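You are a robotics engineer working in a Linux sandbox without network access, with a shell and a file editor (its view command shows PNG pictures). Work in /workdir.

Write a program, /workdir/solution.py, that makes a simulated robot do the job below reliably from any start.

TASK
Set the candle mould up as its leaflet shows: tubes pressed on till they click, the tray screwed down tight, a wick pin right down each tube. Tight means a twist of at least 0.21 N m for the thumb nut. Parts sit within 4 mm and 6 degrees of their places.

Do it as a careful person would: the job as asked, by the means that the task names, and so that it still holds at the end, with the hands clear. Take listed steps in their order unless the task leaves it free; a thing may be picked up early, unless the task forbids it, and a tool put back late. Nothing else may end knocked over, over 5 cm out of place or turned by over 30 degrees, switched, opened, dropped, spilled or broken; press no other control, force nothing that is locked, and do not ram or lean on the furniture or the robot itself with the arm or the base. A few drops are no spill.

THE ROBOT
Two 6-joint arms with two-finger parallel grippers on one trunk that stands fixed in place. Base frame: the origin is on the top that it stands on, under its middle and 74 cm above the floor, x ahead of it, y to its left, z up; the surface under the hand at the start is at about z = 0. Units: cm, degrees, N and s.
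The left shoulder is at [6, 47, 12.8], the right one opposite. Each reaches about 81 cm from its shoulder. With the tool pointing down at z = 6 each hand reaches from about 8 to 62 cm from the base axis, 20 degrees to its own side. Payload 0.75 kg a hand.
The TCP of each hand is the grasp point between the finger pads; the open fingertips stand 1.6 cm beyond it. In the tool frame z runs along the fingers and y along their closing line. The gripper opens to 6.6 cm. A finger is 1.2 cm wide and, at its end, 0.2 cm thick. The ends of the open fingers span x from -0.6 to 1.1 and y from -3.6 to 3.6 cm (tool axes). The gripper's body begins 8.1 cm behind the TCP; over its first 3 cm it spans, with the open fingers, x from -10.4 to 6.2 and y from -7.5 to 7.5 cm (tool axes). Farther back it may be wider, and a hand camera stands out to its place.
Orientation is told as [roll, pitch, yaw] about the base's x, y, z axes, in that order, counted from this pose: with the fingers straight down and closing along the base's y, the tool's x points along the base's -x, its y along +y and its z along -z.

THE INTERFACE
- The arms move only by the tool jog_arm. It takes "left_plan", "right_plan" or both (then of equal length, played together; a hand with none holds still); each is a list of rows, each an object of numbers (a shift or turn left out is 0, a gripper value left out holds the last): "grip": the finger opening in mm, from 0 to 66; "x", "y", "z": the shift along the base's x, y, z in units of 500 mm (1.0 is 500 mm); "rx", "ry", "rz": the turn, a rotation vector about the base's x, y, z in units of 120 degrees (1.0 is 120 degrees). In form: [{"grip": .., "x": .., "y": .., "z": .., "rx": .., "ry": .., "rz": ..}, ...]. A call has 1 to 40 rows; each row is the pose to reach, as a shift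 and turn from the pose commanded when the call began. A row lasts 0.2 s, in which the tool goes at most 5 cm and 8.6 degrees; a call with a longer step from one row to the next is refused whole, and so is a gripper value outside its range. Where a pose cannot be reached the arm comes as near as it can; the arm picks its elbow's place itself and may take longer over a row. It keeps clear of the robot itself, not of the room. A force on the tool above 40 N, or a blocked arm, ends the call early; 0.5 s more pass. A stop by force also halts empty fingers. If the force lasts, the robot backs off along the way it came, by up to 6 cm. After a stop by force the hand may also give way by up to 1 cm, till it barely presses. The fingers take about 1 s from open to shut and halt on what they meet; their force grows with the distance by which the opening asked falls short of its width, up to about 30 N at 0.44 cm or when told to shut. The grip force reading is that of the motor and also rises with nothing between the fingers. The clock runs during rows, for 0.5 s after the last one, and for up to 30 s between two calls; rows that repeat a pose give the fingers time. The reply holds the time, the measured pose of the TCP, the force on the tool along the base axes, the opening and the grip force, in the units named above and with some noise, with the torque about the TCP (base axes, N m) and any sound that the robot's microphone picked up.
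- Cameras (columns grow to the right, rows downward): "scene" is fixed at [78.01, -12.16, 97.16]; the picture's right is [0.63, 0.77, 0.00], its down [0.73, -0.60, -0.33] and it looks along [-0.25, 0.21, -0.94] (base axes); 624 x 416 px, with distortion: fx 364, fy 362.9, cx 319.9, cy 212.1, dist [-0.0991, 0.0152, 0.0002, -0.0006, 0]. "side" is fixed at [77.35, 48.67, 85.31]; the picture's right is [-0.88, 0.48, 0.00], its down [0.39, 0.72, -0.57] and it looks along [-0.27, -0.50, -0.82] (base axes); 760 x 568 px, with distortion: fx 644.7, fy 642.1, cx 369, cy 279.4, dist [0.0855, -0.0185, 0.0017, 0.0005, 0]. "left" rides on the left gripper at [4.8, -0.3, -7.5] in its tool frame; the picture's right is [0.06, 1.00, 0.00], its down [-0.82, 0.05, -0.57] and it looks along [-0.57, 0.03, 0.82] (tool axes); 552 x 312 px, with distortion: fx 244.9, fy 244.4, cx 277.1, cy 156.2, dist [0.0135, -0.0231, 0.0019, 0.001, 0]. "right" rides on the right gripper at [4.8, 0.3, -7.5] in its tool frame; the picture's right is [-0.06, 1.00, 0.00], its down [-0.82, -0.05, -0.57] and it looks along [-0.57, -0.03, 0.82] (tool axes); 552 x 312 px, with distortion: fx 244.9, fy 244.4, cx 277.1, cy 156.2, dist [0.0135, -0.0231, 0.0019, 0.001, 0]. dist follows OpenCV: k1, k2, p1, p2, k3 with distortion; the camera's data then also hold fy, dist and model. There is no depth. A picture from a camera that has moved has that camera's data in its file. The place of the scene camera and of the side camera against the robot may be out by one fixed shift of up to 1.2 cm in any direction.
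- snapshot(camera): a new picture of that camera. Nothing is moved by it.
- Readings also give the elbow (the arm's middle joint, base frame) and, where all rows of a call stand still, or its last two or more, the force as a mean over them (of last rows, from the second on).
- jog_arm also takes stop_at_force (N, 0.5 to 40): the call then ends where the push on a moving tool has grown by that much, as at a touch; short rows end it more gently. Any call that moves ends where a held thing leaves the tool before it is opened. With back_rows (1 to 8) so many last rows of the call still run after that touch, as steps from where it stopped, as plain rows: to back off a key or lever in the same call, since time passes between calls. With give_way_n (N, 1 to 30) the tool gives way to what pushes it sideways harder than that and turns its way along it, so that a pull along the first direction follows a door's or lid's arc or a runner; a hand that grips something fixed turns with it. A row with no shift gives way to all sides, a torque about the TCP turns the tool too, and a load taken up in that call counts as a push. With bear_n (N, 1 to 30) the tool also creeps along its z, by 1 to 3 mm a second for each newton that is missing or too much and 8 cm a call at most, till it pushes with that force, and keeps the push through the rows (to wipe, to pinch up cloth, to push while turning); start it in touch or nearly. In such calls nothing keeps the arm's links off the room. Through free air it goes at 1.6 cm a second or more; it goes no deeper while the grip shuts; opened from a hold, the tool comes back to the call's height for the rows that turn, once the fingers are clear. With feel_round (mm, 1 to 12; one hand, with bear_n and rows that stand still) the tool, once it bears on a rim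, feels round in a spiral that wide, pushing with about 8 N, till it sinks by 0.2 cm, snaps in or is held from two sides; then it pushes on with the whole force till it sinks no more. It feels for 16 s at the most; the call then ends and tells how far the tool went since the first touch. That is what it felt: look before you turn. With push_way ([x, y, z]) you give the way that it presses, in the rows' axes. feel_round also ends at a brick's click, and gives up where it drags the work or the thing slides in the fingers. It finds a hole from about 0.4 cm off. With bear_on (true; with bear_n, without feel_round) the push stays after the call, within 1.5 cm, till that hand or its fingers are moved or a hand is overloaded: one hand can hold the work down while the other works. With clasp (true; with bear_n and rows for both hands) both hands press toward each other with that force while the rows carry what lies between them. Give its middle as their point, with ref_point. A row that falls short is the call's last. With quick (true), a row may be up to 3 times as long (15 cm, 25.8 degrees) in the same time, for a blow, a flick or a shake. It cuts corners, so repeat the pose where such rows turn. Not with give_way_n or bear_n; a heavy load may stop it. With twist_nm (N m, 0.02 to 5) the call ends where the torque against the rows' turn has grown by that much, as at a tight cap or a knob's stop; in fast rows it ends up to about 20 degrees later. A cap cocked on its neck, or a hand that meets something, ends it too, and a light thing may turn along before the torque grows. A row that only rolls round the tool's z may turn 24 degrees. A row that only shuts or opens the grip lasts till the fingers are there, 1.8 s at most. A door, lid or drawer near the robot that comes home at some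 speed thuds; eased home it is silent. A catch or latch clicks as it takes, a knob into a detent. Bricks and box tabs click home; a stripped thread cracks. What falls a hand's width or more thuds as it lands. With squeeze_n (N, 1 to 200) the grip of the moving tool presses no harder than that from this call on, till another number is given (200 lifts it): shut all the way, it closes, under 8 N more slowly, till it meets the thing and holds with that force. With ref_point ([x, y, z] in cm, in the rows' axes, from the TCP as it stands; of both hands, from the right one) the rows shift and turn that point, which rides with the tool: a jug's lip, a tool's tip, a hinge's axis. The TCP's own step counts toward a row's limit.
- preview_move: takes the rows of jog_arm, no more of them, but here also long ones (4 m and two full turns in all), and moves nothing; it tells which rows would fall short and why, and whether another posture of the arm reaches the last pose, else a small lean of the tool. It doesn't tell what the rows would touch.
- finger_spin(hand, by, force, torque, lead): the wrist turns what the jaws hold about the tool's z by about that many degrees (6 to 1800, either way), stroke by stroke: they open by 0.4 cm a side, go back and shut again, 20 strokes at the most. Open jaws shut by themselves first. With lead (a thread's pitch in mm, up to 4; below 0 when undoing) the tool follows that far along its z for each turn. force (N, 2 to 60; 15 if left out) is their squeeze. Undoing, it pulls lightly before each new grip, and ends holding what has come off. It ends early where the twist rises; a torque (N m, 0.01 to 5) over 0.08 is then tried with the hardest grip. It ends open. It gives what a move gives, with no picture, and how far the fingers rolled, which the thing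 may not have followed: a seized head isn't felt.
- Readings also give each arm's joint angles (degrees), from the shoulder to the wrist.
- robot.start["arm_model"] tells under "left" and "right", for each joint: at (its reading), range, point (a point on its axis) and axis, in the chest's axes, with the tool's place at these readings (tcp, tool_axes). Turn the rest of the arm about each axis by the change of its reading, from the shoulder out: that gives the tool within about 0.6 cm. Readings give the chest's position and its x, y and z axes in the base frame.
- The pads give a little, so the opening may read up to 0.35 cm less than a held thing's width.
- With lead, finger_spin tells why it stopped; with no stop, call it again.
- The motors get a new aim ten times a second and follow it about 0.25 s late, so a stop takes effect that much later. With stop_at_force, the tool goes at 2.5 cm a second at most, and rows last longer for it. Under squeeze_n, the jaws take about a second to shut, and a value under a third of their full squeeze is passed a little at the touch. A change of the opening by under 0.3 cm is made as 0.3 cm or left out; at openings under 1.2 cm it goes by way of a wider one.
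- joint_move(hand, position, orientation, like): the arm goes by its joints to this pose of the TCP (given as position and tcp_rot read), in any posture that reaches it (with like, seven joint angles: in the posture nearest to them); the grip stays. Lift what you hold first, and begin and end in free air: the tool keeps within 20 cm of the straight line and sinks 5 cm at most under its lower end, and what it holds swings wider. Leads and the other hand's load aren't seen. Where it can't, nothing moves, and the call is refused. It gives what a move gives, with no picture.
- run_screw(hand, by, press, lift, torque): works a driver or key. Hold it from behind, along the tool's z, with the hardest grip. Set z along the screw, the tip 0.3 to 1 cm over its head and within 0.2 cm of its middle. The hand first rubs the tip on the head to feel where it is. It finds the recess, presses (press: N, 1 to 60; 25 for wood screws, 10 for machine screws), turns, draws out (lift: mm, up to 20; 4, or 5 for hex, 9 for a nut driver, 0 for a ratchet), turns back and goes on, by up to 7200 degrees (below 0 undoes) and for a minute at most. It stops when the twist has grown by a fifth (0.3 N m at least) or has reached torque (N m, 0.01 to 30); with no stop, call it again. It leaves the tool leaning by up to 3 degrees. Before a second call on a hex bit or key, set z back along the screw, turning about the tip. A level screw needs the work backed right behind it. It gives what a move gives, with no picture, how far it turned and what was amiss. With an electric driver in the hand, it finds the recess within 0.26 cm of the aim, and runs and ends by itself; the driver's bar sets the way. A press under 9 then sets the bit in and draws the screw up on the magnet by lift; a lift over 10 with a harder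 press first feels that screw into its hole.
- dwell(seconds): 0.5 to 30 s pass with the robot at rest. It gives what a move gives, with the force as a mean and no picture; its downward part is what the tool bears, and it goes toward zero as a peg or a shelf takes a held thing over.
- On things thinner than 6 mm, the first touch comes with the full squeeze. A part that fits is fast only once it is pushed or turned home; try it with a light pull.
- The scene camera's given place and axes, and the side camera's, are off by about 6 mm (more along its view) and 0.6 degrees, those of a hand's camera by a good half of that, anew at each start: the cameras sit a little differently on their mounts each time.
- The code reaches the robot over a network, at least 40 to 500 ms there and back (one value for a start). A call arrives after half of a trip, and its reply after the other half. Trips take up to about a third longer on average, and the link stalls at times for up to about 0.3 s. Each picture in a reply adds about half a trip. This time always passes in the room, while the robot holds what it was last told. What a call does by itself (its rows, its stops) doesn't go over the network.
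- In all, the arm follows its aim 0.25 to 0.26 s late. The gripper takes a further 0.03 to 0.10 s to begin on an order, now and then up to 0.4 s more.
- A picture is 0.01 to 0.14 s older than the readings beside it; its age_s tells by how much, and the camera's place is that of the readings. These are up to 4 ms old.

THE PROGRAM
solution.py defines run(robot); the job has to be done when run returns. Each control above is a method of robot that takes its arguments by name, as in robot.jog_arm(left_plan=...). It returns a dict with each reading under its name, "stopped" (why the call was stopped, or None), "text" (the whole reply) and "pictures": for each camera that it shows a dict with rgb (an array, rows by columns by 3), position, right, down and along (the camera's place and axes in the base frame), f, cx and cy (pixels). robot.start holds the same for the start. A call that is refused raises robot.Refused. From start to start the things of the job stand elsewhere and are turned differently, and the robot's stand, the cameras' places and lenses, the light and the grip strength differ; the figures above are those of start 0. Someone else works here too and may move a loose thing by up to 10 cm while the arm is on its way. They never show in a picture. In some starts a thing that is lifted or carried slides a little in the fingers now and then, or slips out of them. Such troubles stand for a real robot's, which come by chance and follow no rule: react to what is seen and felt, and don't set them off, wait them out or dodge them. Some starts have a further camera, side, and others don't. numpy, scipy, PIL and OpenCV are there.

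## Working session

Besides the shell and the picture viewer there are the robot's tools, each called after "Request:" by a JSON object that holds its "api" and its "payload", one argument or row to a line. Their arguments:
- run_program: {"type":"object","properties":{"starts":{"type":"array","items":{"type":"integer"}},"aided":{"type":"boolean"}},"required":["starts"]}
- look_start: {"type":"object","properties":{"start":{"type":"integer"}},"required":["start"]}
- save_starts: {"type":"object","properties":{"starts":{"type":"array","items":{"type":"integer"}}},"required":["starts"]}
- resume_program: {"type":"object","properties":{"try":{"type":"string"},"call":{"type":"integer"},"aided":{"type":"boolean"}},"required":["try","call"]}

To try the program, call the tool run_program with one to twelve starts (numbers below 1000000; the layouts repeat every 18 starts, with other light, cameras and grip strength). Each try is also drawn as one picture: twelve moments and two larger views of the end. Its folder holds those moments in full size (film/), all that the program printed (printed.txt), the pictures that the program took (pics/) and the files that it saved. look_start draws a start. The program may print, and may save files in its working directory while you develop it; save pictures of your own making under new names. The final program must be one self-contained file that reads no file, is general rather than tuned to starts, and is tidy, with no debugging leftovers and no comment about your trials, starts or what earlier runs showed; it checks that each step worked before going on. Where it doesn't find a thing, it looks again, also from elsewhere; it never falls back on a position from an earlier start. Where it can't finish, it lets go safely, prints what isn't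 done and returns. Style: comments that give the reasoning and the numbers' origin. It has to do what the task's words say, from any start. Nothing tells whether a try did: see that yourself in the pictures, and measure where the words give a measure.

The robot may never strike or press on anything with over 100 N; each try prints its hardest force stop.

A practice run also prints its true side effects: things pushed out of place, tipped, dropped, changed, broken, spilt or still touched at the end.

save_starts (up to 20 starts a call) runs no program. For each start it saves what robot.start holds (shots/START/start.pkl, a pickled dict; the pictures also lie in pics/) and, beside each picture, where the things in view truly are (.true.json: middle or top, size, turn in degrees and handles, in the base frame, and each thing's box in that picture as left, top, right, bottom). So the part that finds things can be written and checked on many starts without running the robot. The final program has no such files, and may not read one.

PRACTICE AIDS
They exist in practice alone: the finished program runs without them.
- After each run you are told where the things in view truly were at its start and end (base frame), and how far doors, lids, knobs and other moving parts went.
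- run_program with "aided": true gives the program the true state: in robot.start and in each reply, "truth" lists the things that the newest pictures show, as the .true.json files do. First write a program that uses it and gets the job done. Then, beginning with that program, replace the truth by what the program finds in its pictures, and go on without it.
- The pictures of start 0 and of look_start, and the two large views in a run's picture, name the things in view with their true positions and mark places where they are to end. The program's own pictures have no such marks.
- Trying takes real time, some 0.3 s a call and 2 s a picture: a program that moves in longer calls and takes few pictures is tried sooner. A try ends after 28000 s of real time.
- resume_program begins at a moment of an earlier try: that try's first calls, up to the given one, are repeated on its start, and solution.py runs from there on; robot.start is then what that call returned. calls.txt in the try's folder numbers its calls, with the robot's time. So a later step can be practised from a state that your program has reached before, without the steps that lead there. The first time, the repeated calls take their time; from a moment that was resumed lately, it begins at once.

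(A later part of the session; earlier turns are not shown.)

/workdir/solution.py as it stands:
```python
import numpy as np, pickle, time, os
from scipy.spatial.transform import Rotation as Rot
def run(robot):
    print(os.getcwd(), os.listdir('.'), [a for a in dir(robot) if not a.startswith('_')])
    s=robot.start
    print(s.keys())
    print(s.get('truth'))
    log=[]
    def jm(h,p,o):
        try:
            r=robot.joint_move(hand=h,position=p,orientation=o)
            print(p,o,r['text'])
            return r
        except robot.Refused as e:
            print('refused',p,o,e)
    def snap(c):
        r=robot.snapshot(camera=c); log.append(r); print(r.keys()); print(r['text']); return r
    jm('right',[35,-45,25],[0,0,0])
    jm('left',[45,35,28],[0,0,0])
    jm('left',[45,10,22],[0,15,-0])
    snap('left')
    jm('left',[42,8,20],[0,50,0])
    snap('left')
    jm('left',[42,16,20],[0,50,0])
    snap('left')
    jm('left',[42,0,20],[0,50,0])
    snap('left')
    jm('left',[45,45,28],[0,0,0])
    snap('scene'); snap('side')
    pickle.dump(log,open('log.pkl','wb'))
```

View /workdir/view/a.png

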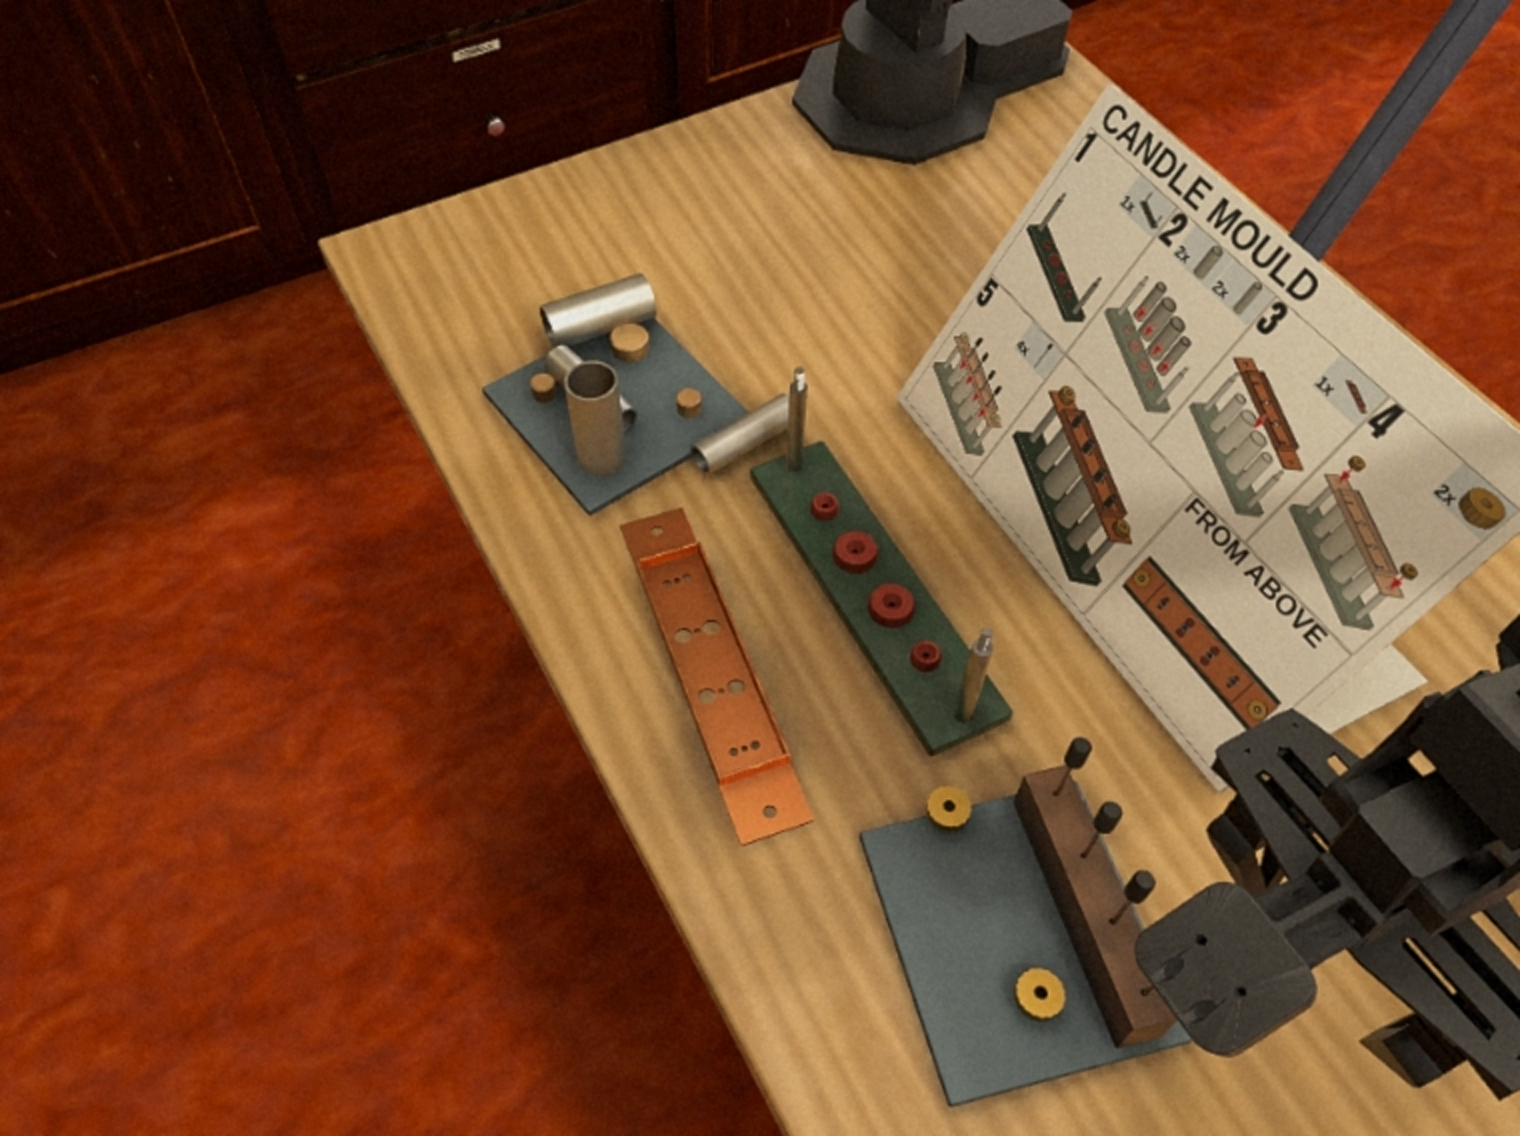

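```bash
mkdir -p /workdir/dev; cd /workdir/dev; cat > probe_core.py <<'EOF'
import numpy as np, pickle, time, os, math
from scipy.spatial.transform import Rotation as Rot
DOWN=np.diag([-1.,1,-1])
SIDE={'left':-1.,'right':1.}
def Rx(a): c,s=math.cos(math.radians(a)),math.sin(math.radians(a)); return np.array([[1,0,0],[0,c,-s],[0,s,c]])
def Ry(a): c,s=math.cos(math.radians(a)),math.sin(math.radians(a)); return np.array([[c,0,s],[0,1,0],[-s,0,c]])
def Rz(a): c,s=math.cos(math.radians(a)),math.sin(math.radians(a)); return np.array([[c,-s,0],[s,c,0],[0,0,1]])
def T(R=None,p=(0,0,0)):
    M=np.eye(4); M[:3,3]=p
    if R is not None: M[:3,:3]=R
    return M
def rpy2R(o): return Rz(o[2])@Ry(o[1])@Rx(o[0])@DOWN
def R2rpy(R): return Rot.from_matrix(R@DOWN).as_euler('xyz',degrees=True)
def fk(h,q):
    s=SIDE[h]; S=np.array([6,-47*s,12.8])
    R=Rz(s*q[0])@Ry(q[1]); E=S+R@[5.955,0,30]
    R=R@Ry(q[2]); W=E+R@[0,0,30]
    R=R@Rz(s*q[3])@Ry(q[4])@Rz(s*q[5])
    return T(R,W+R[:,2]*19.97)
def ik(h,M,flip=False):
    s=SIDE[h]; W=M[:3,3]-M[:3,2]*19.97-[6,-47*s,12.8]
    a=math.degrees(math.atan2(W[1],W[0])); r=math.hypot(W[0],W[1]); d=math.hypot(r,W[2])
    L=math.hypot(5.955,30); b=math.degrees(math.atan2(5.955,30))
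    c=(d*d-L*L-900)/(60*L)
    if abs(c)>1: return None
    e=math.acos(c)
    q2=math.degrees(math.atan2(r,W[2])-math.atan2(30*math.sin(e),L+30*c))-b; q3=math.degrees(e)+b
    N=(Rz(a)@Ry(q2+q3)).T@M[:3,:3]
    q5=math.degrees(math.acos(np.clip(N[2,2],-1,1))); q4=math.degrees(math.atan2(N[1,2],N[0,2])); q6=math.degrees(math.atan2(N[2,1],-N[2,0]))
    if flip: q5=-q5; q4=(q4+360)%360-180; q6=(q6+360)%360-180
    return np.array([s*a,q2,q3,s*q4,q5,s*q6])
def tool(az,tilt,roll=0):
    """fingers lean out by tilt toward azimuth az, rolled about their own axis"""
    return Rz(az)@Ry(-tilt)@DOWN@Rz(roll)
class Bot:
    def __init__(s,robot):
        s.r=robot; s.last=robot.start; s.log=[('start',{},robot.start,0)]
        s.cmd={h:s.pose(h) for h in SIDE}
    def pose(s,h): return T(rpy2R(s.last[h+'_tcp_rot']),s.last[h+'_position'])
    def call(s,name,**k):
        t=time.time(); r=getattr(s.r,name)(**k)
        s.log.append((name,k,r,time.time()-t,{h:s.cmd[h].copy() for h in SIDE}))
        if 'left_position' in r: s.last=r
        return r
    def jm(s,h,M,like=None):
        k={} if like is None else {'like':[float(x) for x in np.insert(like,2,0)]}
        try:
            s.cmd[h],old=M.copy(),s.cmd[h]
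            return s.call('joint_move',hand=h,position=[float(x) for x in M[:3,3]],orientation=[float(x) for x in R2rpy(M[:3,:3])],**k)
        except s.r.Refused as e:
            s.cmd[h]=old; print('refused',h,M[:3,3],e)
    def rows(s,h,Ms,grip=None):
        A=s.cmd[h]; out=[]
        for M in Ms:
            d=(M[:3,3]-A[:3,3])/50; w=Rot.from_matrix(M[:3,:3]@A[:3,:3].T).as_rotvec(degrees=True)/120
            row=dict(zip(('x','y','z','rx','ry','rz'),map(float,(*d,*w))))
            if grip is not None: row['grip']=grip
            out.append(row)
        return out
    def line(s,A,B,step=3,turn=7):
        w=Rot.from_matrix(B[:3,:3]@A[:3,:3].T).as_rotvec()
        n=max(1,int(np.ceil(max(np.linalg.norm(B[:3,3]-A[:3,3])/step,np.degrees(np.linalg.norm(w))/turn))))
        return [T(Rot.from_rotvec(w*i/n).as_matrix()@A[:3,:3],A[:3,3]+(B[:3,3]-A[:3,3])*i/n) for i in range(1,n+1)]
    def play(s,h,Ms,grip=None,**k):
        for i in range(0,len(Ms),40):
            part=Ms[i:i+40]; rows=s.rows(h,part,grip); s.cmd[h]=part[-1].copy()
            r=s.call('jog_arm',**{h+'_plan':rows},**k)
            if r['stopped']: print('stopped',r['stopped']); break
        return r
    def go(s,h,M,step=3,turn=7,hold=0,grip=None,**k):
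        return s.play(h,s.line(s.cmd[h],M,step,turn)+[M]*hold,grip,**k)
    def snap(s,c): return s.call('snapshot',camera=c)
    def save(s): pickle.dump(s.log,open('log.pkl','wb'))
np.set_printoptions(precision=2,suppress=True,linewidth=150)
EOF
cat > p1.py <<'EOF'
def run(robot):
    b=Bot(robot)
    try:
        r=b.go('right',T(tool(0,0),[35,-40,25]))
        print(r['text'][:100], r['text'][-200:], r.get('pictures',{}).keys())
        b.go('left',T(tool(0,0),[40,18,24]))
        def look(h,pt,az,el,dist,roll=0):
            # tool so that the camera looks at pt
            R=tool(az,el,roll); along=R@[-0.57,0,0.82]
            cam=np.array(pt)-along*dist; M=T(R,cam-R@[4.8,0,-7.5])
            q=ik(h,M); print(h,pt,M[:3,3],q)
            if q is None: return
            hi=max(M[2,3],b.cmd[h][2,3],18)
            A=b.cmd[h].copy();A[2,3]=hi
            B=M.copy();B[2,3]=hi
            if ik(h,B) is None or ik(h,A) is None: r=b.go(h,M,hold=3)
            else: r=b.play(h,b.line(b.cmd[h],A)+b.line(A,B)+b.line(B,M)+[M]*3)
            if h not in r.get('pictures',{}): b.snap(h)
        look('left',[41.5,12,2],-45,0,30)
        look('left',[41.3,5,2],-45,0,28)
        look('left',[55,5,0],-45,0,28)
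        look('left',[56,12,0],-45,0,16)
        look('left',[55.4,5,0],-45,10,16)
        look('left',[55.4,5,0],-45,20,14)
        look('left',[48.9,36.8,2],-10,0,32)
        look('left',[42.3,31.7,9],-10,20,18)
        look('left',[42.3,31.7,9],-10,0,18)
        look('left',[41.7,17.4,11],-40,0,16)
        look('left',[41.7,17.4,11],-40,30,14)
        b.go('left',T(tool(0,0),[35,40,28]))
        look('right',[50,-22,2],30,0,32)
        look('right',[48,-30.6,3],0,0,16)
        look('right',[48,-30.6,3],90,0,16)
        look('right',[52.3,-23,2.3],90,0,20)
        look('right',[41.2,-2,2],50,0,26)
        look('right',[41.2,2,2],60,10,22)
        look('right',[40.9,-7.2,11],50,30,14)
    finally: b.save()
EOF
cat probe_core.py p1.py > ../solution.py
```

```text
(no output)
```

Request:
{"api": "run_program", "payload": {
  "starts": [0],
  "aided": true
}}

```text
start 0: the program ran to its end; ended at 62 s after 39 calls; force stops 0; side effects: none; picture: runs/003_start0/film.png
truly, at the start (base frame, cm): candle mould foot middle [41.3, 5.1, 6.6], turned 88.0 degrees; pouring tray middle [55.4, 4.7, 0.8], turned 81.0 degrees; wick pin middle [41.2, 27.4, 6.9], turned 76.0 degrees; wick pin middle [42.3, 31.7, 6.9], turned 76.0 degrees; wick pin middle [43.3, 35.9, 6.9], turned 76.0 degrees; wick pin middle [44.4, 40.2, 6.9], turned 76.0 degrees; slim mould tube middle [52.3, -23.0, 2.3], turned 12.0 degrees; stout mould tube middle [54.3, -16.7, 5.7], turned 99.0 degrees; stout mould tube middle [48.0, -30.6, 3.0], turned 87.0 degrees; slim mould tube middle [42.7, -12.9, 1.4], turned 99.0 degrees; thumb nut middle [46.9, 23.8, 1.7], turned -101.0 degrees; thumb nut middle [48.9, 36.8, 1.7], turned -84.0 degrees; candle mould leaflet middle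 [19.3, 10.2, 13.3], turned 90.0 degrees; tube board middle [50.5, -21.9, 1.3], turned 99.0 degrees; wick pin board middle [47.2, 32.6, 2.7], turned 76.0 degrees
truly, at the end (base frame, cm): candle mould foot middle [41.3, 5.1, 6.6], turned 88.0 degrees; pouring tray middle [56.2, 3.6, 0.8], turned 79.0 degrees; wick pin middle [41.2, 27.4, 6.9], turned 76.0 degrees; wick pin middle [42.3, 31.7, 6.9], turned 76.0 degrees; wick pin middle [43.3, 35.9, 6.9], turned 76.0 degrees; wick pin middle [44.4, 40.2, 6.9], turned 76.0 degrees; slim mould tube middle [52.3, -23.0, 2.3], turned 12.0 degrees; stout mould tube middle [54.3, -16.7, 5.7], turned 99.0 degrees; stout mould tube middle [48.0, -30.6, 3.0], turned 87.0 degrees; slim mould tube middle [42.7, -12.9, 1.4], turned 99.0 degrees; thumb nut middle [46.9, 23.8, 1.7], turned -101.0 degrees; thumb nut middle [48.9, 36.8, 1.7], turned -84.0 degrees; tube board middle [50.5, -21.9, 1.3], turned 99.0 degrees; candle mould leaflet middle [19.3, 10.2, 13.3], turned 90.0 degrees; wick pin board middle [47.2, 32.6, 2.7], turned 76.0 degrees
time: 2.4
left_position: [31.94, 15.42, 26.18]
left_tcp_rot: [0.7, 0.3, 0.0]
left_contact_force: [-2 .4]
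right_elbow: [6.6, -46.9, 43.4]
right joints allow a turn about the tool's z of: [160.0, -180.0]
chest position: [-0.0, -0.0, 12.79]
chest axes: [[1.0, 0.0, 0.0], [0.0, 1.0, 0.0], [0.0, 0.0, 1.0]] dict_keys([])
left [41.5, 12, 2] [32.8 20.7 19.1] [44.46  3.43 92.93 -0.   83.65 -0.54]
left [41.3, 5, 2] [33.41 12.89 17.46] [51.22 15.74 79.28 -0.   84.97  6.22]
left [55, 5, 0] [47.11 12.89 15.46] [39.68 39.22 44.74 -0.   96.03 -5.32]
left [56, 12, 0] [52.95 15.05  5.62] [ 34.23  50.13  43.45  -0.    86.42 -10.77]
left [55.4, 5, 0] [51.7   8.7   4.78] [39.66 48.5  48.72  0.97 72.83 -5.55]
left [55.4, 5, 0] [52.32  8.08  2.65] [39.41 43.79 63.49  2.4  52.82 -6.7 ]
left [48.9, 36.8, 2] [35.66 39.13 20.74] [ 14.85  -9.71 104.81  -0.    84.9    4.85]
left [42.3, 31.7, 9] [34.8  33.02 13.95] [ 30.09 -16.04 126.65  -8.71  50.85  24.49]
left [42.3, 31.7, 9] [36.92 32.65 16.26] [ 24.9   -2.08 105.11  -0.    76.97  14.9 ]
left [41.7, 17.4, 11] [38.39 20.18 16.62] [39.63 12.59 85.44 -0.   81.97 -0.37]
left [41.7, 17.4, 11] [38.07 20.45 12.86] [ 39.51  -2.66 118.11   0.44  34.55  -0.79]
right [50, -22, 2] [ 38.36 -28.72  20.74] [29.46  2.43 91.03  0.   86.54 -0.54]
right [48, -30.6, 3] [ 43.68 -30.6    8.62] [23.52 14.88 98.02  0.   67.1  23.52]
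right [48, -30.6, 3] [ 48.   -34.92   8.62] [ 16.05  19.45  91.06   0.    69.48 -73.95]
right [52.3, -23, 2.3] [ 52.3 -29.6  11.2] [ 20.6   29.27  70.11   0.    80.62 -69.4 ]
right [41.2, -2, 2] [34.76 -9.68 15.82] [52.38 23.01 71.38  0.   85.61  2.38]
right [41.2, 2, 2] [36.47 -6.19 11.04] [52.76 25.38 77.42  1.36 67.28 -7.65]
right [40.9, -7.2, 11] [ 37.85 -10.83  12.86] [ 48.27   8.77 103.55   1.41  37.7   -2.61]
```

```bash
cd /workdir; cat > dev/show.py <<'EOF'
import cv2,numpy as np,sys,glob
def sheet(ims,cols,out,scale=1,labels=None):
    ims=[cv2.resize(i,None,fx=scale,fy=scale,interpolation=cv2.INTER_CUBIC if scale>=1 else cv2.INTER_AREA) for i in ims]
    h=max(i.shape[0] for i in ims);w=max(i.shape[1] for i in ims)
    rows=(len(ims)+cols-1)//cols
    S=np.zeros((rows*h,cols*w,3),np.uint8)
    for k,i in enumerate(ims):
        y,x=k//cols*h,k%cols*w
        S[y:y+i.shape[0],x:x+i.shape[1]]=i
        if labels: cv2.putText(S,str(labels[k]),(x+4,y+16),0,0.5,(0,255,0),1)
    cv2.imwrite(out,S)
if __name__=='__main__':
    cols=int(sys.argv[1]);scale=float(sys.argv[2]);fs=sys.argv[3:]
    sheet([cv2.imread(f) for f in fs],cols,'/workdir/view/a.png',scale,[f.split('/')[-1][:-4] for f in fs])
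EOF
python3 -c "
import pickle
L=pickle.load(open('runs/003_start0/log.pkl','rb'))
print([(l[0],round(l[3],1),len(l[1].get('left_plan',l[1].get('right_plan',[])))) for l in L])
print(L[1][2].keys()); print(L[1][2]['text'])
"; python3 dev/show.py 3 1 $(ls runs/003_start0/pics/*.png | grep -v 000_)
```

```text
[('start', 0, 0), ('jog_arm', 1.4, 9), ('jog_arm', 0.7, 3), ('jog_arm', 1.8, 13), ('snapshot', 0.6, 0), ('jog_arm', 1.4, 8), ('snapshot', 0.4, 0), ('jog_arm', 1.5, 10), ('snapshot', 0.6, 0), ('jog_arm', 1.2, 7), ('snapshot', 0.4, 0), ('jog_arm', 1.1, 6), ('snapshot', 0.4, 0), ('jog_arm', 2.0, 5), ('snapshot', 0.7, 0), ('jog_arm', 3.4, 23), ('snapshot', 0.6, 0), ('jog_arm', 1.6, 10), ('snapshot', 0.5, 0), ('jog_arm', 1.4, 9), ('snapshot', 0.6, 0), ('jog_arm', 1.6, 10), ('snapshot', 0.4, 0), ('jog_arm', 1.8, 11), ('snapshot', 1.0, 0), ('jog_arm', 1.6, 9), ('jog_arm', 1.8, 11), ('snapshot', 0.6, 0), ('jog_arm', 2.2, 14), ('snapshot', 0.4, 0), ('jog_arm', 3.6, 24), ('snapshot', 0.6, 0), ('jog_arm', 1.9, 13), ('snapshot', 0.4, 0), ('jog_arm', 2.2, 16), ('snapshot', 0.6, 0), ('jog_arm', 1.8, 10), ('snapshot', 0.5, 0), ('jog_arm', 2.0, 12), ('snapshot', 0.8, 0)]
dict_keys(['stopped', 'text', 'time', 'left_position', 'left_tcp_rot', 'left_contact_force', 'left_ft_torque', 'left_opening', 'left_gripper_force', 'left_joint angles', 'left_elbow', 'right_position', 'right_tcp_rot', 'right_contact_force', 'right_ft_torque', 'right_opening', 'right_gripper_force', 'right_joint angles', 'right_elbow', "right joints allow a turn about the tool's z of", 'chest position', 'chest axes', 'truth', 'pictures'])
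time: 2.4
left_position: [31.94, 15.42, 26.18]
left_tcp_rot: [0.7, 0.3, 0.0]
left_contact_force: [-2.6, 5.7, -5.0]
left_ft_torque: [-0.4, -0.15, -0.04]
left_opening: 6.61
left_gripper_force: 0.1
left_joint angles: [50.7, 10.9, 0.0, 69.4, -0.2, 100.4, 50.6]
left_elbow: [13.31, 38.09, 41.11]
right_position: [35.57, -39.87, 24.82]
right_tcp_rot: [0.4, 0.7, -0.2]
right_contact_force: [14.3, 3.6, 4.6]
right_ft_torque: [0.03, -0.37, -0.08]
right_opening: 6.61
right_gripper_force: 0.1
right_joint angles: [13.2, -10.0, 0.0, 97.3, 0.5, 93.3, 13.4]
right_elbow: [6.6, -46.9, 43.4]
right joints allow a turn about the tool's z of: [160.0, -180.0]
chest position: [-0.0, -0.0, 12.79]
chest axes: [[1.0, 0.0, 0.0], [0.0, 1.0, 0.0], [0.0, 0.0, 1.0]]
```

View /workdir/view/a.png

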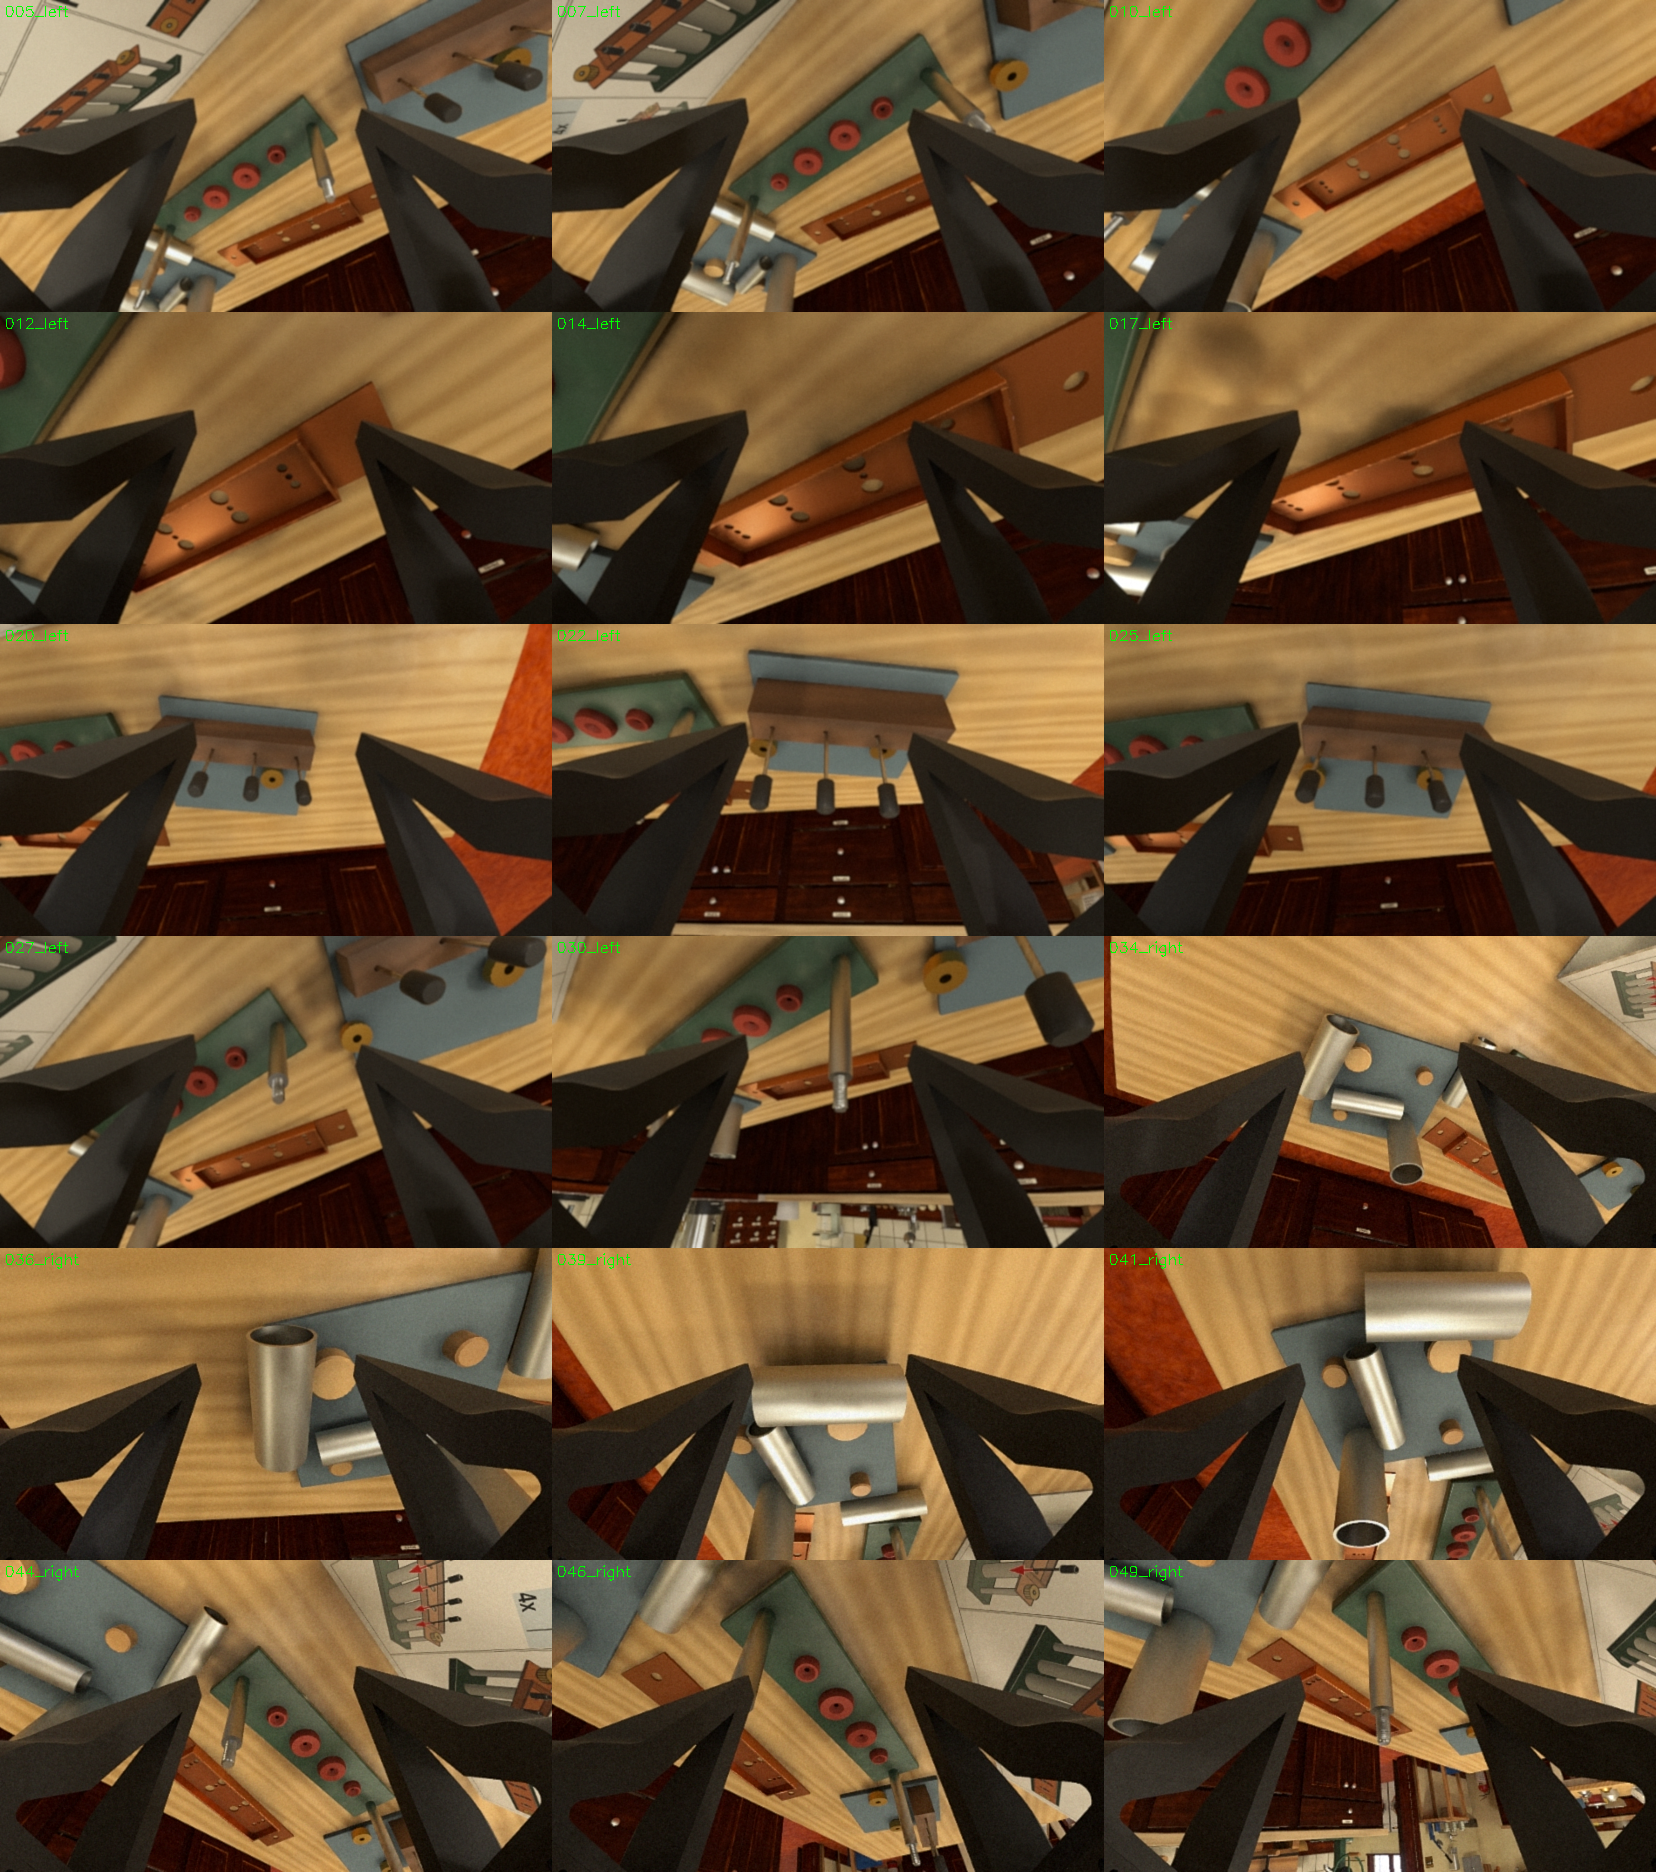

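```bash
cd /workdir; cat > dev/crop.py <<'EOF'
import cv2,sys
sys.path.insert(0,'/workdir/dev')
from show import sheet
# usage: cols scale file:x,y,w,h ...
cols=int(sys.argv[1]);sc=float(sys.argv[2]);ims=[];lab=[]
for a in sys.argv[3:]:
    f,b=a.split(':');x,y,w,h=map(int,b.split(','))
    ims.append(cv2.imread(f)[y:y+h,x:x+w]);lab.append(f.split('/')[-1][:-4]+' '+b)
sheet(ims,cols,'/workdir/view/a.png',sc,lab)
EOF
P=runs/003_start0/pics; python3 dev/crop.py 3 4 $P/010_left.png:110,0,130,110 $P/030_left.png:170,30,130,110 $P/030_left.png:225,85,130,110 $P/049_right.png:215,95,130,110 $P/012_left.png:195,120,130,110 $P/030_left.png:360,0,170,115 $P/022_left.png:190,85,130,110 $P/036_right.png:225,60,130,110 $P/041_right.png:195,200,130,110
```

```text
(no output)
```

View /workdir/view/a.png

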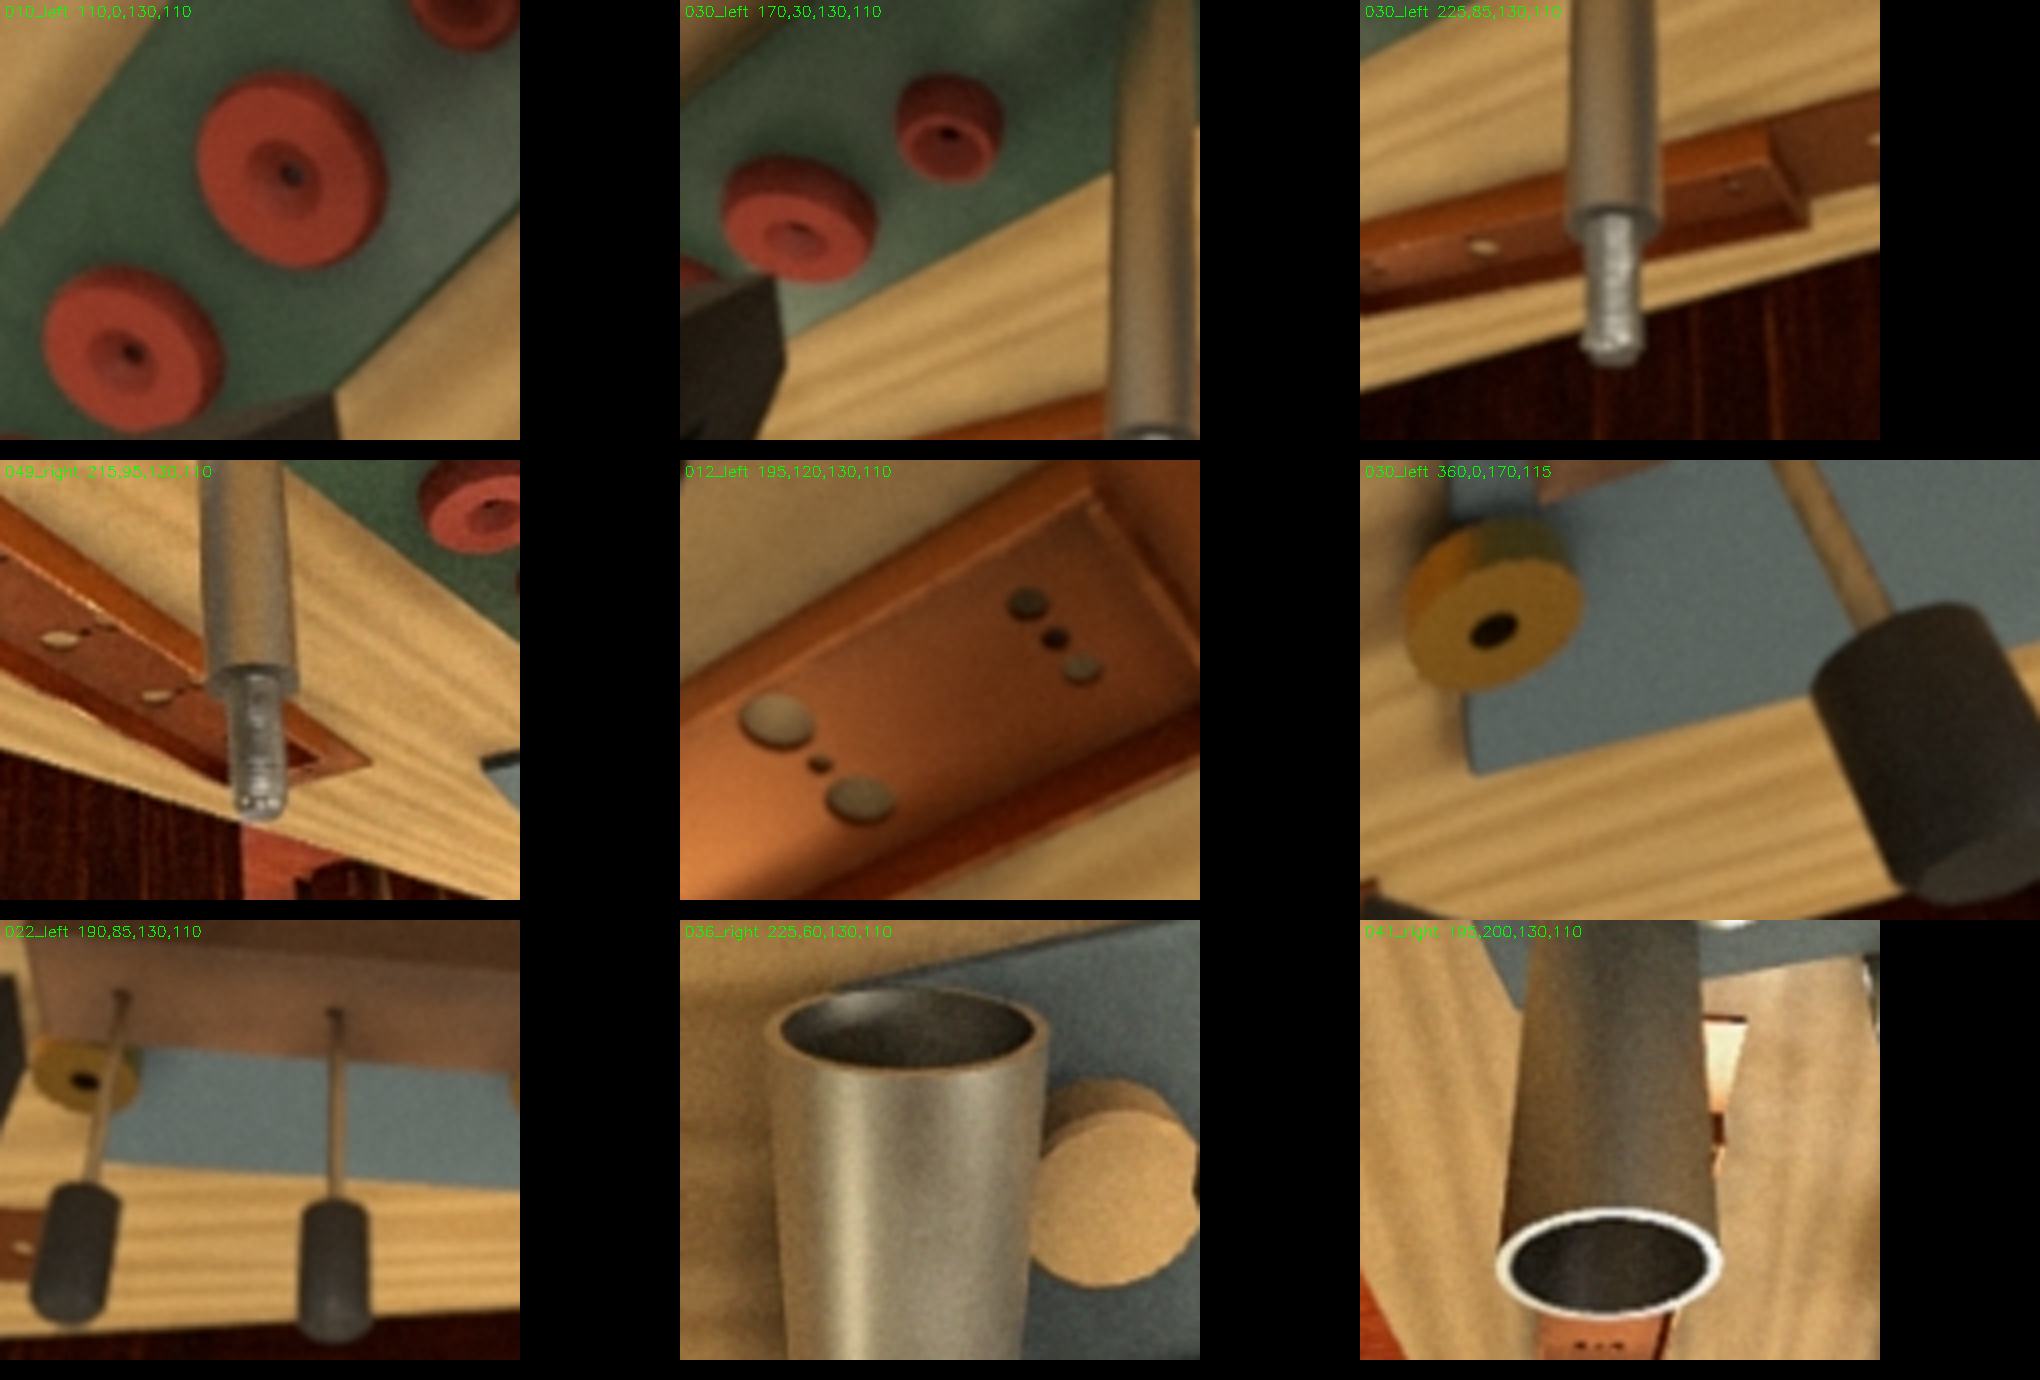

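```bash
cd /workdir/dev; cat > vis0.py <<'EOF'
import numpy as np, cv2, math
from probe_core import *
def inv(M): return T(M[:3,:3].T,-M[:3,:3].T@M[:3,3])
def xf(M,P): return P@M[:3,:3].T+M[:3,3]
def exp6(v): return T(Rot.from_rotvec(v[3:]).as_matrix(),v[:3])
class View:
    def __init__(s,pic):
        s.rgb=pic['rgb']; s.img=cv2.GaussianBlur(pic['rgb'].astype(np.float32),(0,0),0.6)
        R=Rot.from_matrix(np.array([pic['right'],pic['down'],pic['along']]).T).as_matrix()
        s.given=T(R,pic['position']); s.pose=s.given.copy()
        s.f=np.array([pic['f'],pic.get('fy',pic['f'])]); s.c=np.array([pic['cx'],pic['cy']]); s.k=pic.get('dist',np.zeros(5))
        s.mask=None
    def pix(s,C):
        z=np.maximum(C[...,2],0.3); x=np.clip(C[...,0]/z,-1.6,1.6); y=np.clip(C[...,1]/z,-1.6,1.6); r=x*x+y*y; k=s.k
        g=1+r*(k[0]+r*(k[1]+r*k[4]))
        return np.stack([x*g+2*k[2]*x*y+k[3]*(r+2*x*x),y*g+k[2]*(r+2*y*y)+2*k[3]*x*y],-1)*s.f+s.c
    def project(s,P): return s.pix(xf(inv(s.pose),np.asarray(P,float)))
    def rays(s,uv):
        K=np.array([[s.f[0],0,s.c[0]],[0,s.f[1],s.c[1]],[0,0,1]])
        n=cv2.undistortPoints(np.asarray(uv,float).reshape(-1,1,2),K,np.asarray(s.k,float)).reshape(-1,2)
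        return np.c_[n,np.ones(len(n))]@s.pose[:3,:3].T
    def onz(s,uv,z):
        d=s.rays(uv); return s.pose[:3,3]+d*((z-s.pose[2,3])/d[:,2])[:,None]
class Shape:
    def __init__(s): s.P=np.zeros((0,3)); s.D=np.zeros((0,3)); s.sils=[]; s.boxes=[]; s.cyls=[]
    def add(s,P,D): s.P=np.vstack([s.P,P]); s.D=np.vstack([s.D,D])
    def seg(s,a,b,n):
        a,b=np.array(a,float),np.array(b,float); t=(np.arange(n)+.5)/n
        s.add(a+t[:,None]*(b-a),np.tile((b-a)/n,(n,1)))
    def ring(s,c,r,n):
        a=np.arange(n)*2*np.pi/n; u=np.c_[np.cos(a),np.sin(a),0*a]
        s.add(np.array(c)+r*u,np.c_[-u[:,1],u[:,0],0*a]*r*2*np.pi/n)
    def box(s,lo,hi,n,bottom=True):
        s.boxes.append((np.array(lo,float),np.array(hi,float))); E=np.array([lo,hi],float)
        for ax in range(3):
            o=[i for i in range(3) if i!=ax]
            for i in (0,1):
                for j in (0,1):
                    if not n[ax] or (ax<2 and j==0 and not bottom): continue
                    a=E[0].copy(); a[o[0]]=E[i,o[0]]; a[o[1]]=E[j,o[1]]; b=a.copy(); b[ax]=E[1,ax]
                    s.seg(a,b,n[ax])
    def cyl(s,x,y,z0,z1,r,nr,nl,r1=None,bottom=True,top=True):
        r1=r if r1 is None else r1
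        s.cyls.append((x,y,z0,z1,min(r,r1)))
        if bottom: s.ring((x,y,z0),r,nr)
        if top: s.ring((x,y,z1),r1,nr)
        if nl: s.sils.append((x,y,z0,z1,r,r1,nl))
    def edges(s,eye):
        P,D=[s.P],[s.D]
        for x,y,z0,z1,r0,r1,n in s.sils:
            d=math.hypot(eye[0]-x,eye[1]-y); a=math.atan2(eye[1]-y,eye[0]-x); b=math.acos(min(1,r0/max(d,1e-6))); t=(np.arange(n)+.5)/n
            for g in (a+b,a-b):
                r=r0+(r1-r0)*t
                P.append(np.c_[x+r*math.cos(g),y+r*math.sin(g),z0+(z1-z0)*t]); D.append(np.tile([0,0,(z1-z0)/n],(n,1)))
        return np.vstack(P),np.vstack(D)
    def hides(s,P,eye,m):
        d=eye-P; d=np.where(np.abs(d)<1e-9,1e-9,d); out=np.zeros(len(P),bool)
        for lo,hi in s.boxes:
            a,b=(lo-m-P)/d,(hi+m-P)/d
            out|=np.maximum(np.minimum(a,b).max(1),0)<np.minimum(np.maximum(a,b).min(1),1)
        for x,y,z0,z1,r in s.cyls:
            o=P[:,:2]-(x,y); A=(d[:,:2]**2).sum(1); B=(o*d[:,:2]).sum(1)/A; Q=B*B-((o*o).sum(1)-(r+m)**2)/A; q=np.sqrt(np.maximum(Q,0))
            a,b=(z0-m-P[:,2])/d[:,2],(z1+m-P[:,2])/d[:,2]
            out|=(Q>0)&(np.maximum(np.maximum(-B-q,np.minimum(a,b)),0)<np.minimum(np.minimum(-B+q,np.maximum(a,b)),1))
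        return out
def profiles(v,uv,nrm,W):
    s=np.arange(-W-1,W+1.01,0.5); tan=nrm[:,::-1]*[1,-1]; acc=0
    for t in (-1,0,1):
        g=(uv+t*tan)[:,None,:]+s[None,:,None]*nrm[:,None,:]
        acc=acc+cv2.remap(v.img,g[...,0].astype(np.float32),g[...,1].astype(np.float32),cv2.INTER_CUBIC,borderMode=cv2.BORDER_REPLICATE)/3
    g=np.linalg.norm(acc[:,2:]-acc[:,:-2],axis=2); lum=cv2.blur(acc.mean(2),(9,1))[:,1:-1]
    return s[1:-1],g,g/(lum+25)
def peaks(v,uv,nrm,W,K=4):
    s,g,st=profiles(v,uv,nrm,W)
    a,b,c=g[:,:-2],g[:,1:-1],g[:,2:]; pk=(b>a)&(b>=c)
    pos=s[1:-1]+0.25*(a-c)/np.minimum(a-2*b+c,-1e-6)*pk; w=np.where(pk,st[:,1:-1],0)
    i=np.argsort(-w,1)[:,:K]
    return np.take_along_axis(pos,i,1),np.take_along_axis(w,i,1)
def foot_shape(d):
    s=Shape(); s.box((-d['L'],-d['W'],0),(d['L'],d['W'],d['H']),(60,15,3))
    for g in (-1,1):
        s.cyl(g*d['px'],0,d['H'],d['ph'],d['pr'],16,20); s.cyl(g*d['px'],0,d['ph'],d['sh'],d['sr'],12,6,bottom=False)
        for x,r,r1,fr in ((d['x1'],d['r1'],d['t1'],d['f1']),(d['x2'],d['r2'],d['t2'],d['f2'])):
            s.cyl(g*x,0,d['H'],d['gh'],r,24,2,r1); s.ring((g*x,0,d['gh']),fr,12)
    return s
FOOT=dict(L=14.5,W=3.5,H=1.2,px=12.4,ph=10.7,pr=.65,sh=13.1,sr=.4,x1=2.5,r1=1.8,t1=1.8,f1=.7,x2=7.2,r2=1.15,t2=1.15,f2=.7,gh=2.2)
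def tray_shape(d):
    s=Shape(); s.box((-d['L'],-d['W'],0),(d['L'],d['W'],d['t']),(60,12,0),bottom=False)
    for g in (-1,1):
        s.box((-d['l'],min(g*d['W'],g*d['w']),d['t']),(d['l'],max(g*d['W'],g*d['w']),d['H']),(40,0,3),bottom=False)
        s.box((min(g*d['l'],g*d['li']),-d['w'],d['t']),(max(g*d['l'],g*d['li']),d['w'],d['H']),(0,10,0))
        s.ring((g*d['px'],0,d['t']),d['pr'],16)
        for x,y,r in ((d['x1'],d['y1'],d['r1']),(d['x2'],d['y2'],d['r2'])):
            s.ring((g*x,0,d['t']),d['wr'],8)
            for e in (-1,1): s.ring((g*x,e*y,d['t']),r,14)
    return s
TRAY=dict(L=14.6,W=2.7,w=2.5,t=.2,l=10,li=9.8,H=1.6,px=12.4,pr=.48,x1=2.5,y1=1.05,r1=.6,x2=7.2,y2=.7,r2=.32,wr=.2)
def pinboard_shape(d):
    s=Shape(); s.box((-d['L'],-d['W'],0),(d['L'],d['W'],d['H']),(36,32,2))
    s.box((-d['l'],d['y0'],d['H']),(d['l'],d['y1'],d['h']),(36,6,8))
    for k in (-1.5,-.5,.5,1.5):
        s.cyl(k*d['dx'],d['y'],d['h'],d['z1'],d['r'],8,12,bottom=False,top=False); s.cyl(k*d['dx'],d['y'],d['z1'],d['z2'],d['R'],16,5)
    return s
PINB=dict(L=9,W=8,H=.9,l=8.4,y0=3,y1=6,h=5.4,dx=4.4,y=4.55,z1=10.6,z2=12.8,r=.15,R=.65)
def tubeboard_shape(d):
    s=Shape(); s.box((-d['L'],-d['L'],0),(d['L'],d['L'],d['H']),(34,34,2))
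    for x,y,r in ((1,-1,d['r1']),(-1,1,d['r1']),(1,1,d['r2']),(-1,-1,d['r2'])): s.cyl(x*d['x'],y*d['y'],d['H'],d['h'],r,20,3)
    return s
TUBEB=dict(L=8.5,H=.9,x=4.5,y=4.5,h=2.5,r1=1.7,r2=1.05)
def draw(v,items,scale=2,col=(0,255,0)):
    im=cv2.resize(v.rgb[...,::-1],None,fx=scale,fy=scale,interpolation=cv2.INTER_CUBIC)
    for sh,M in items:
        eye=xf(inv(M),v.pose[:3,3]); P,D=sh.edges(eye); ok=~sh.hides(P,eye,-0.02)
        for u in v.project(xf(M,P[ok])): cv2.circle(im,tuple(int(round(x)) for x in (u+.5)*scale-.5),1,col,-1)
    return im
EOF
cat > t1.py <<'EOF'
from vis0 import *; from show import sheet
L=pickle.load(open('../runs/003_start0/log.pkl','rb'))
V=[View(list(l[2]['pictures'].values())[0]) for l in L if l[0]=='snapshot']
items=[(foot_shape(FOOT),T(Rz(88),(41.3,5.1,0))),(tray_shape(TRAY),T(Rz(81),(55.4,4.7,0))),(pinboard_shape(PINB),T(Rz(76),(47.2,32.6,0))),(tubeboard_shape(TUBEB),T(Rz(99),(50.5,-21.9,0)))]
sheet([draw(V[i],items) for i in (0,2,3,7,10,11,14,16)]+[draw(View(L[0][2]['pictures']['side']),items)[250:874,400:1504],draw(View(L[0][2]['pictures']['scene']),items)[100:724,100:1204]],2,'../view/a.png',0.8)
EOF
python3 t1.py
```

```text
(no output)
```

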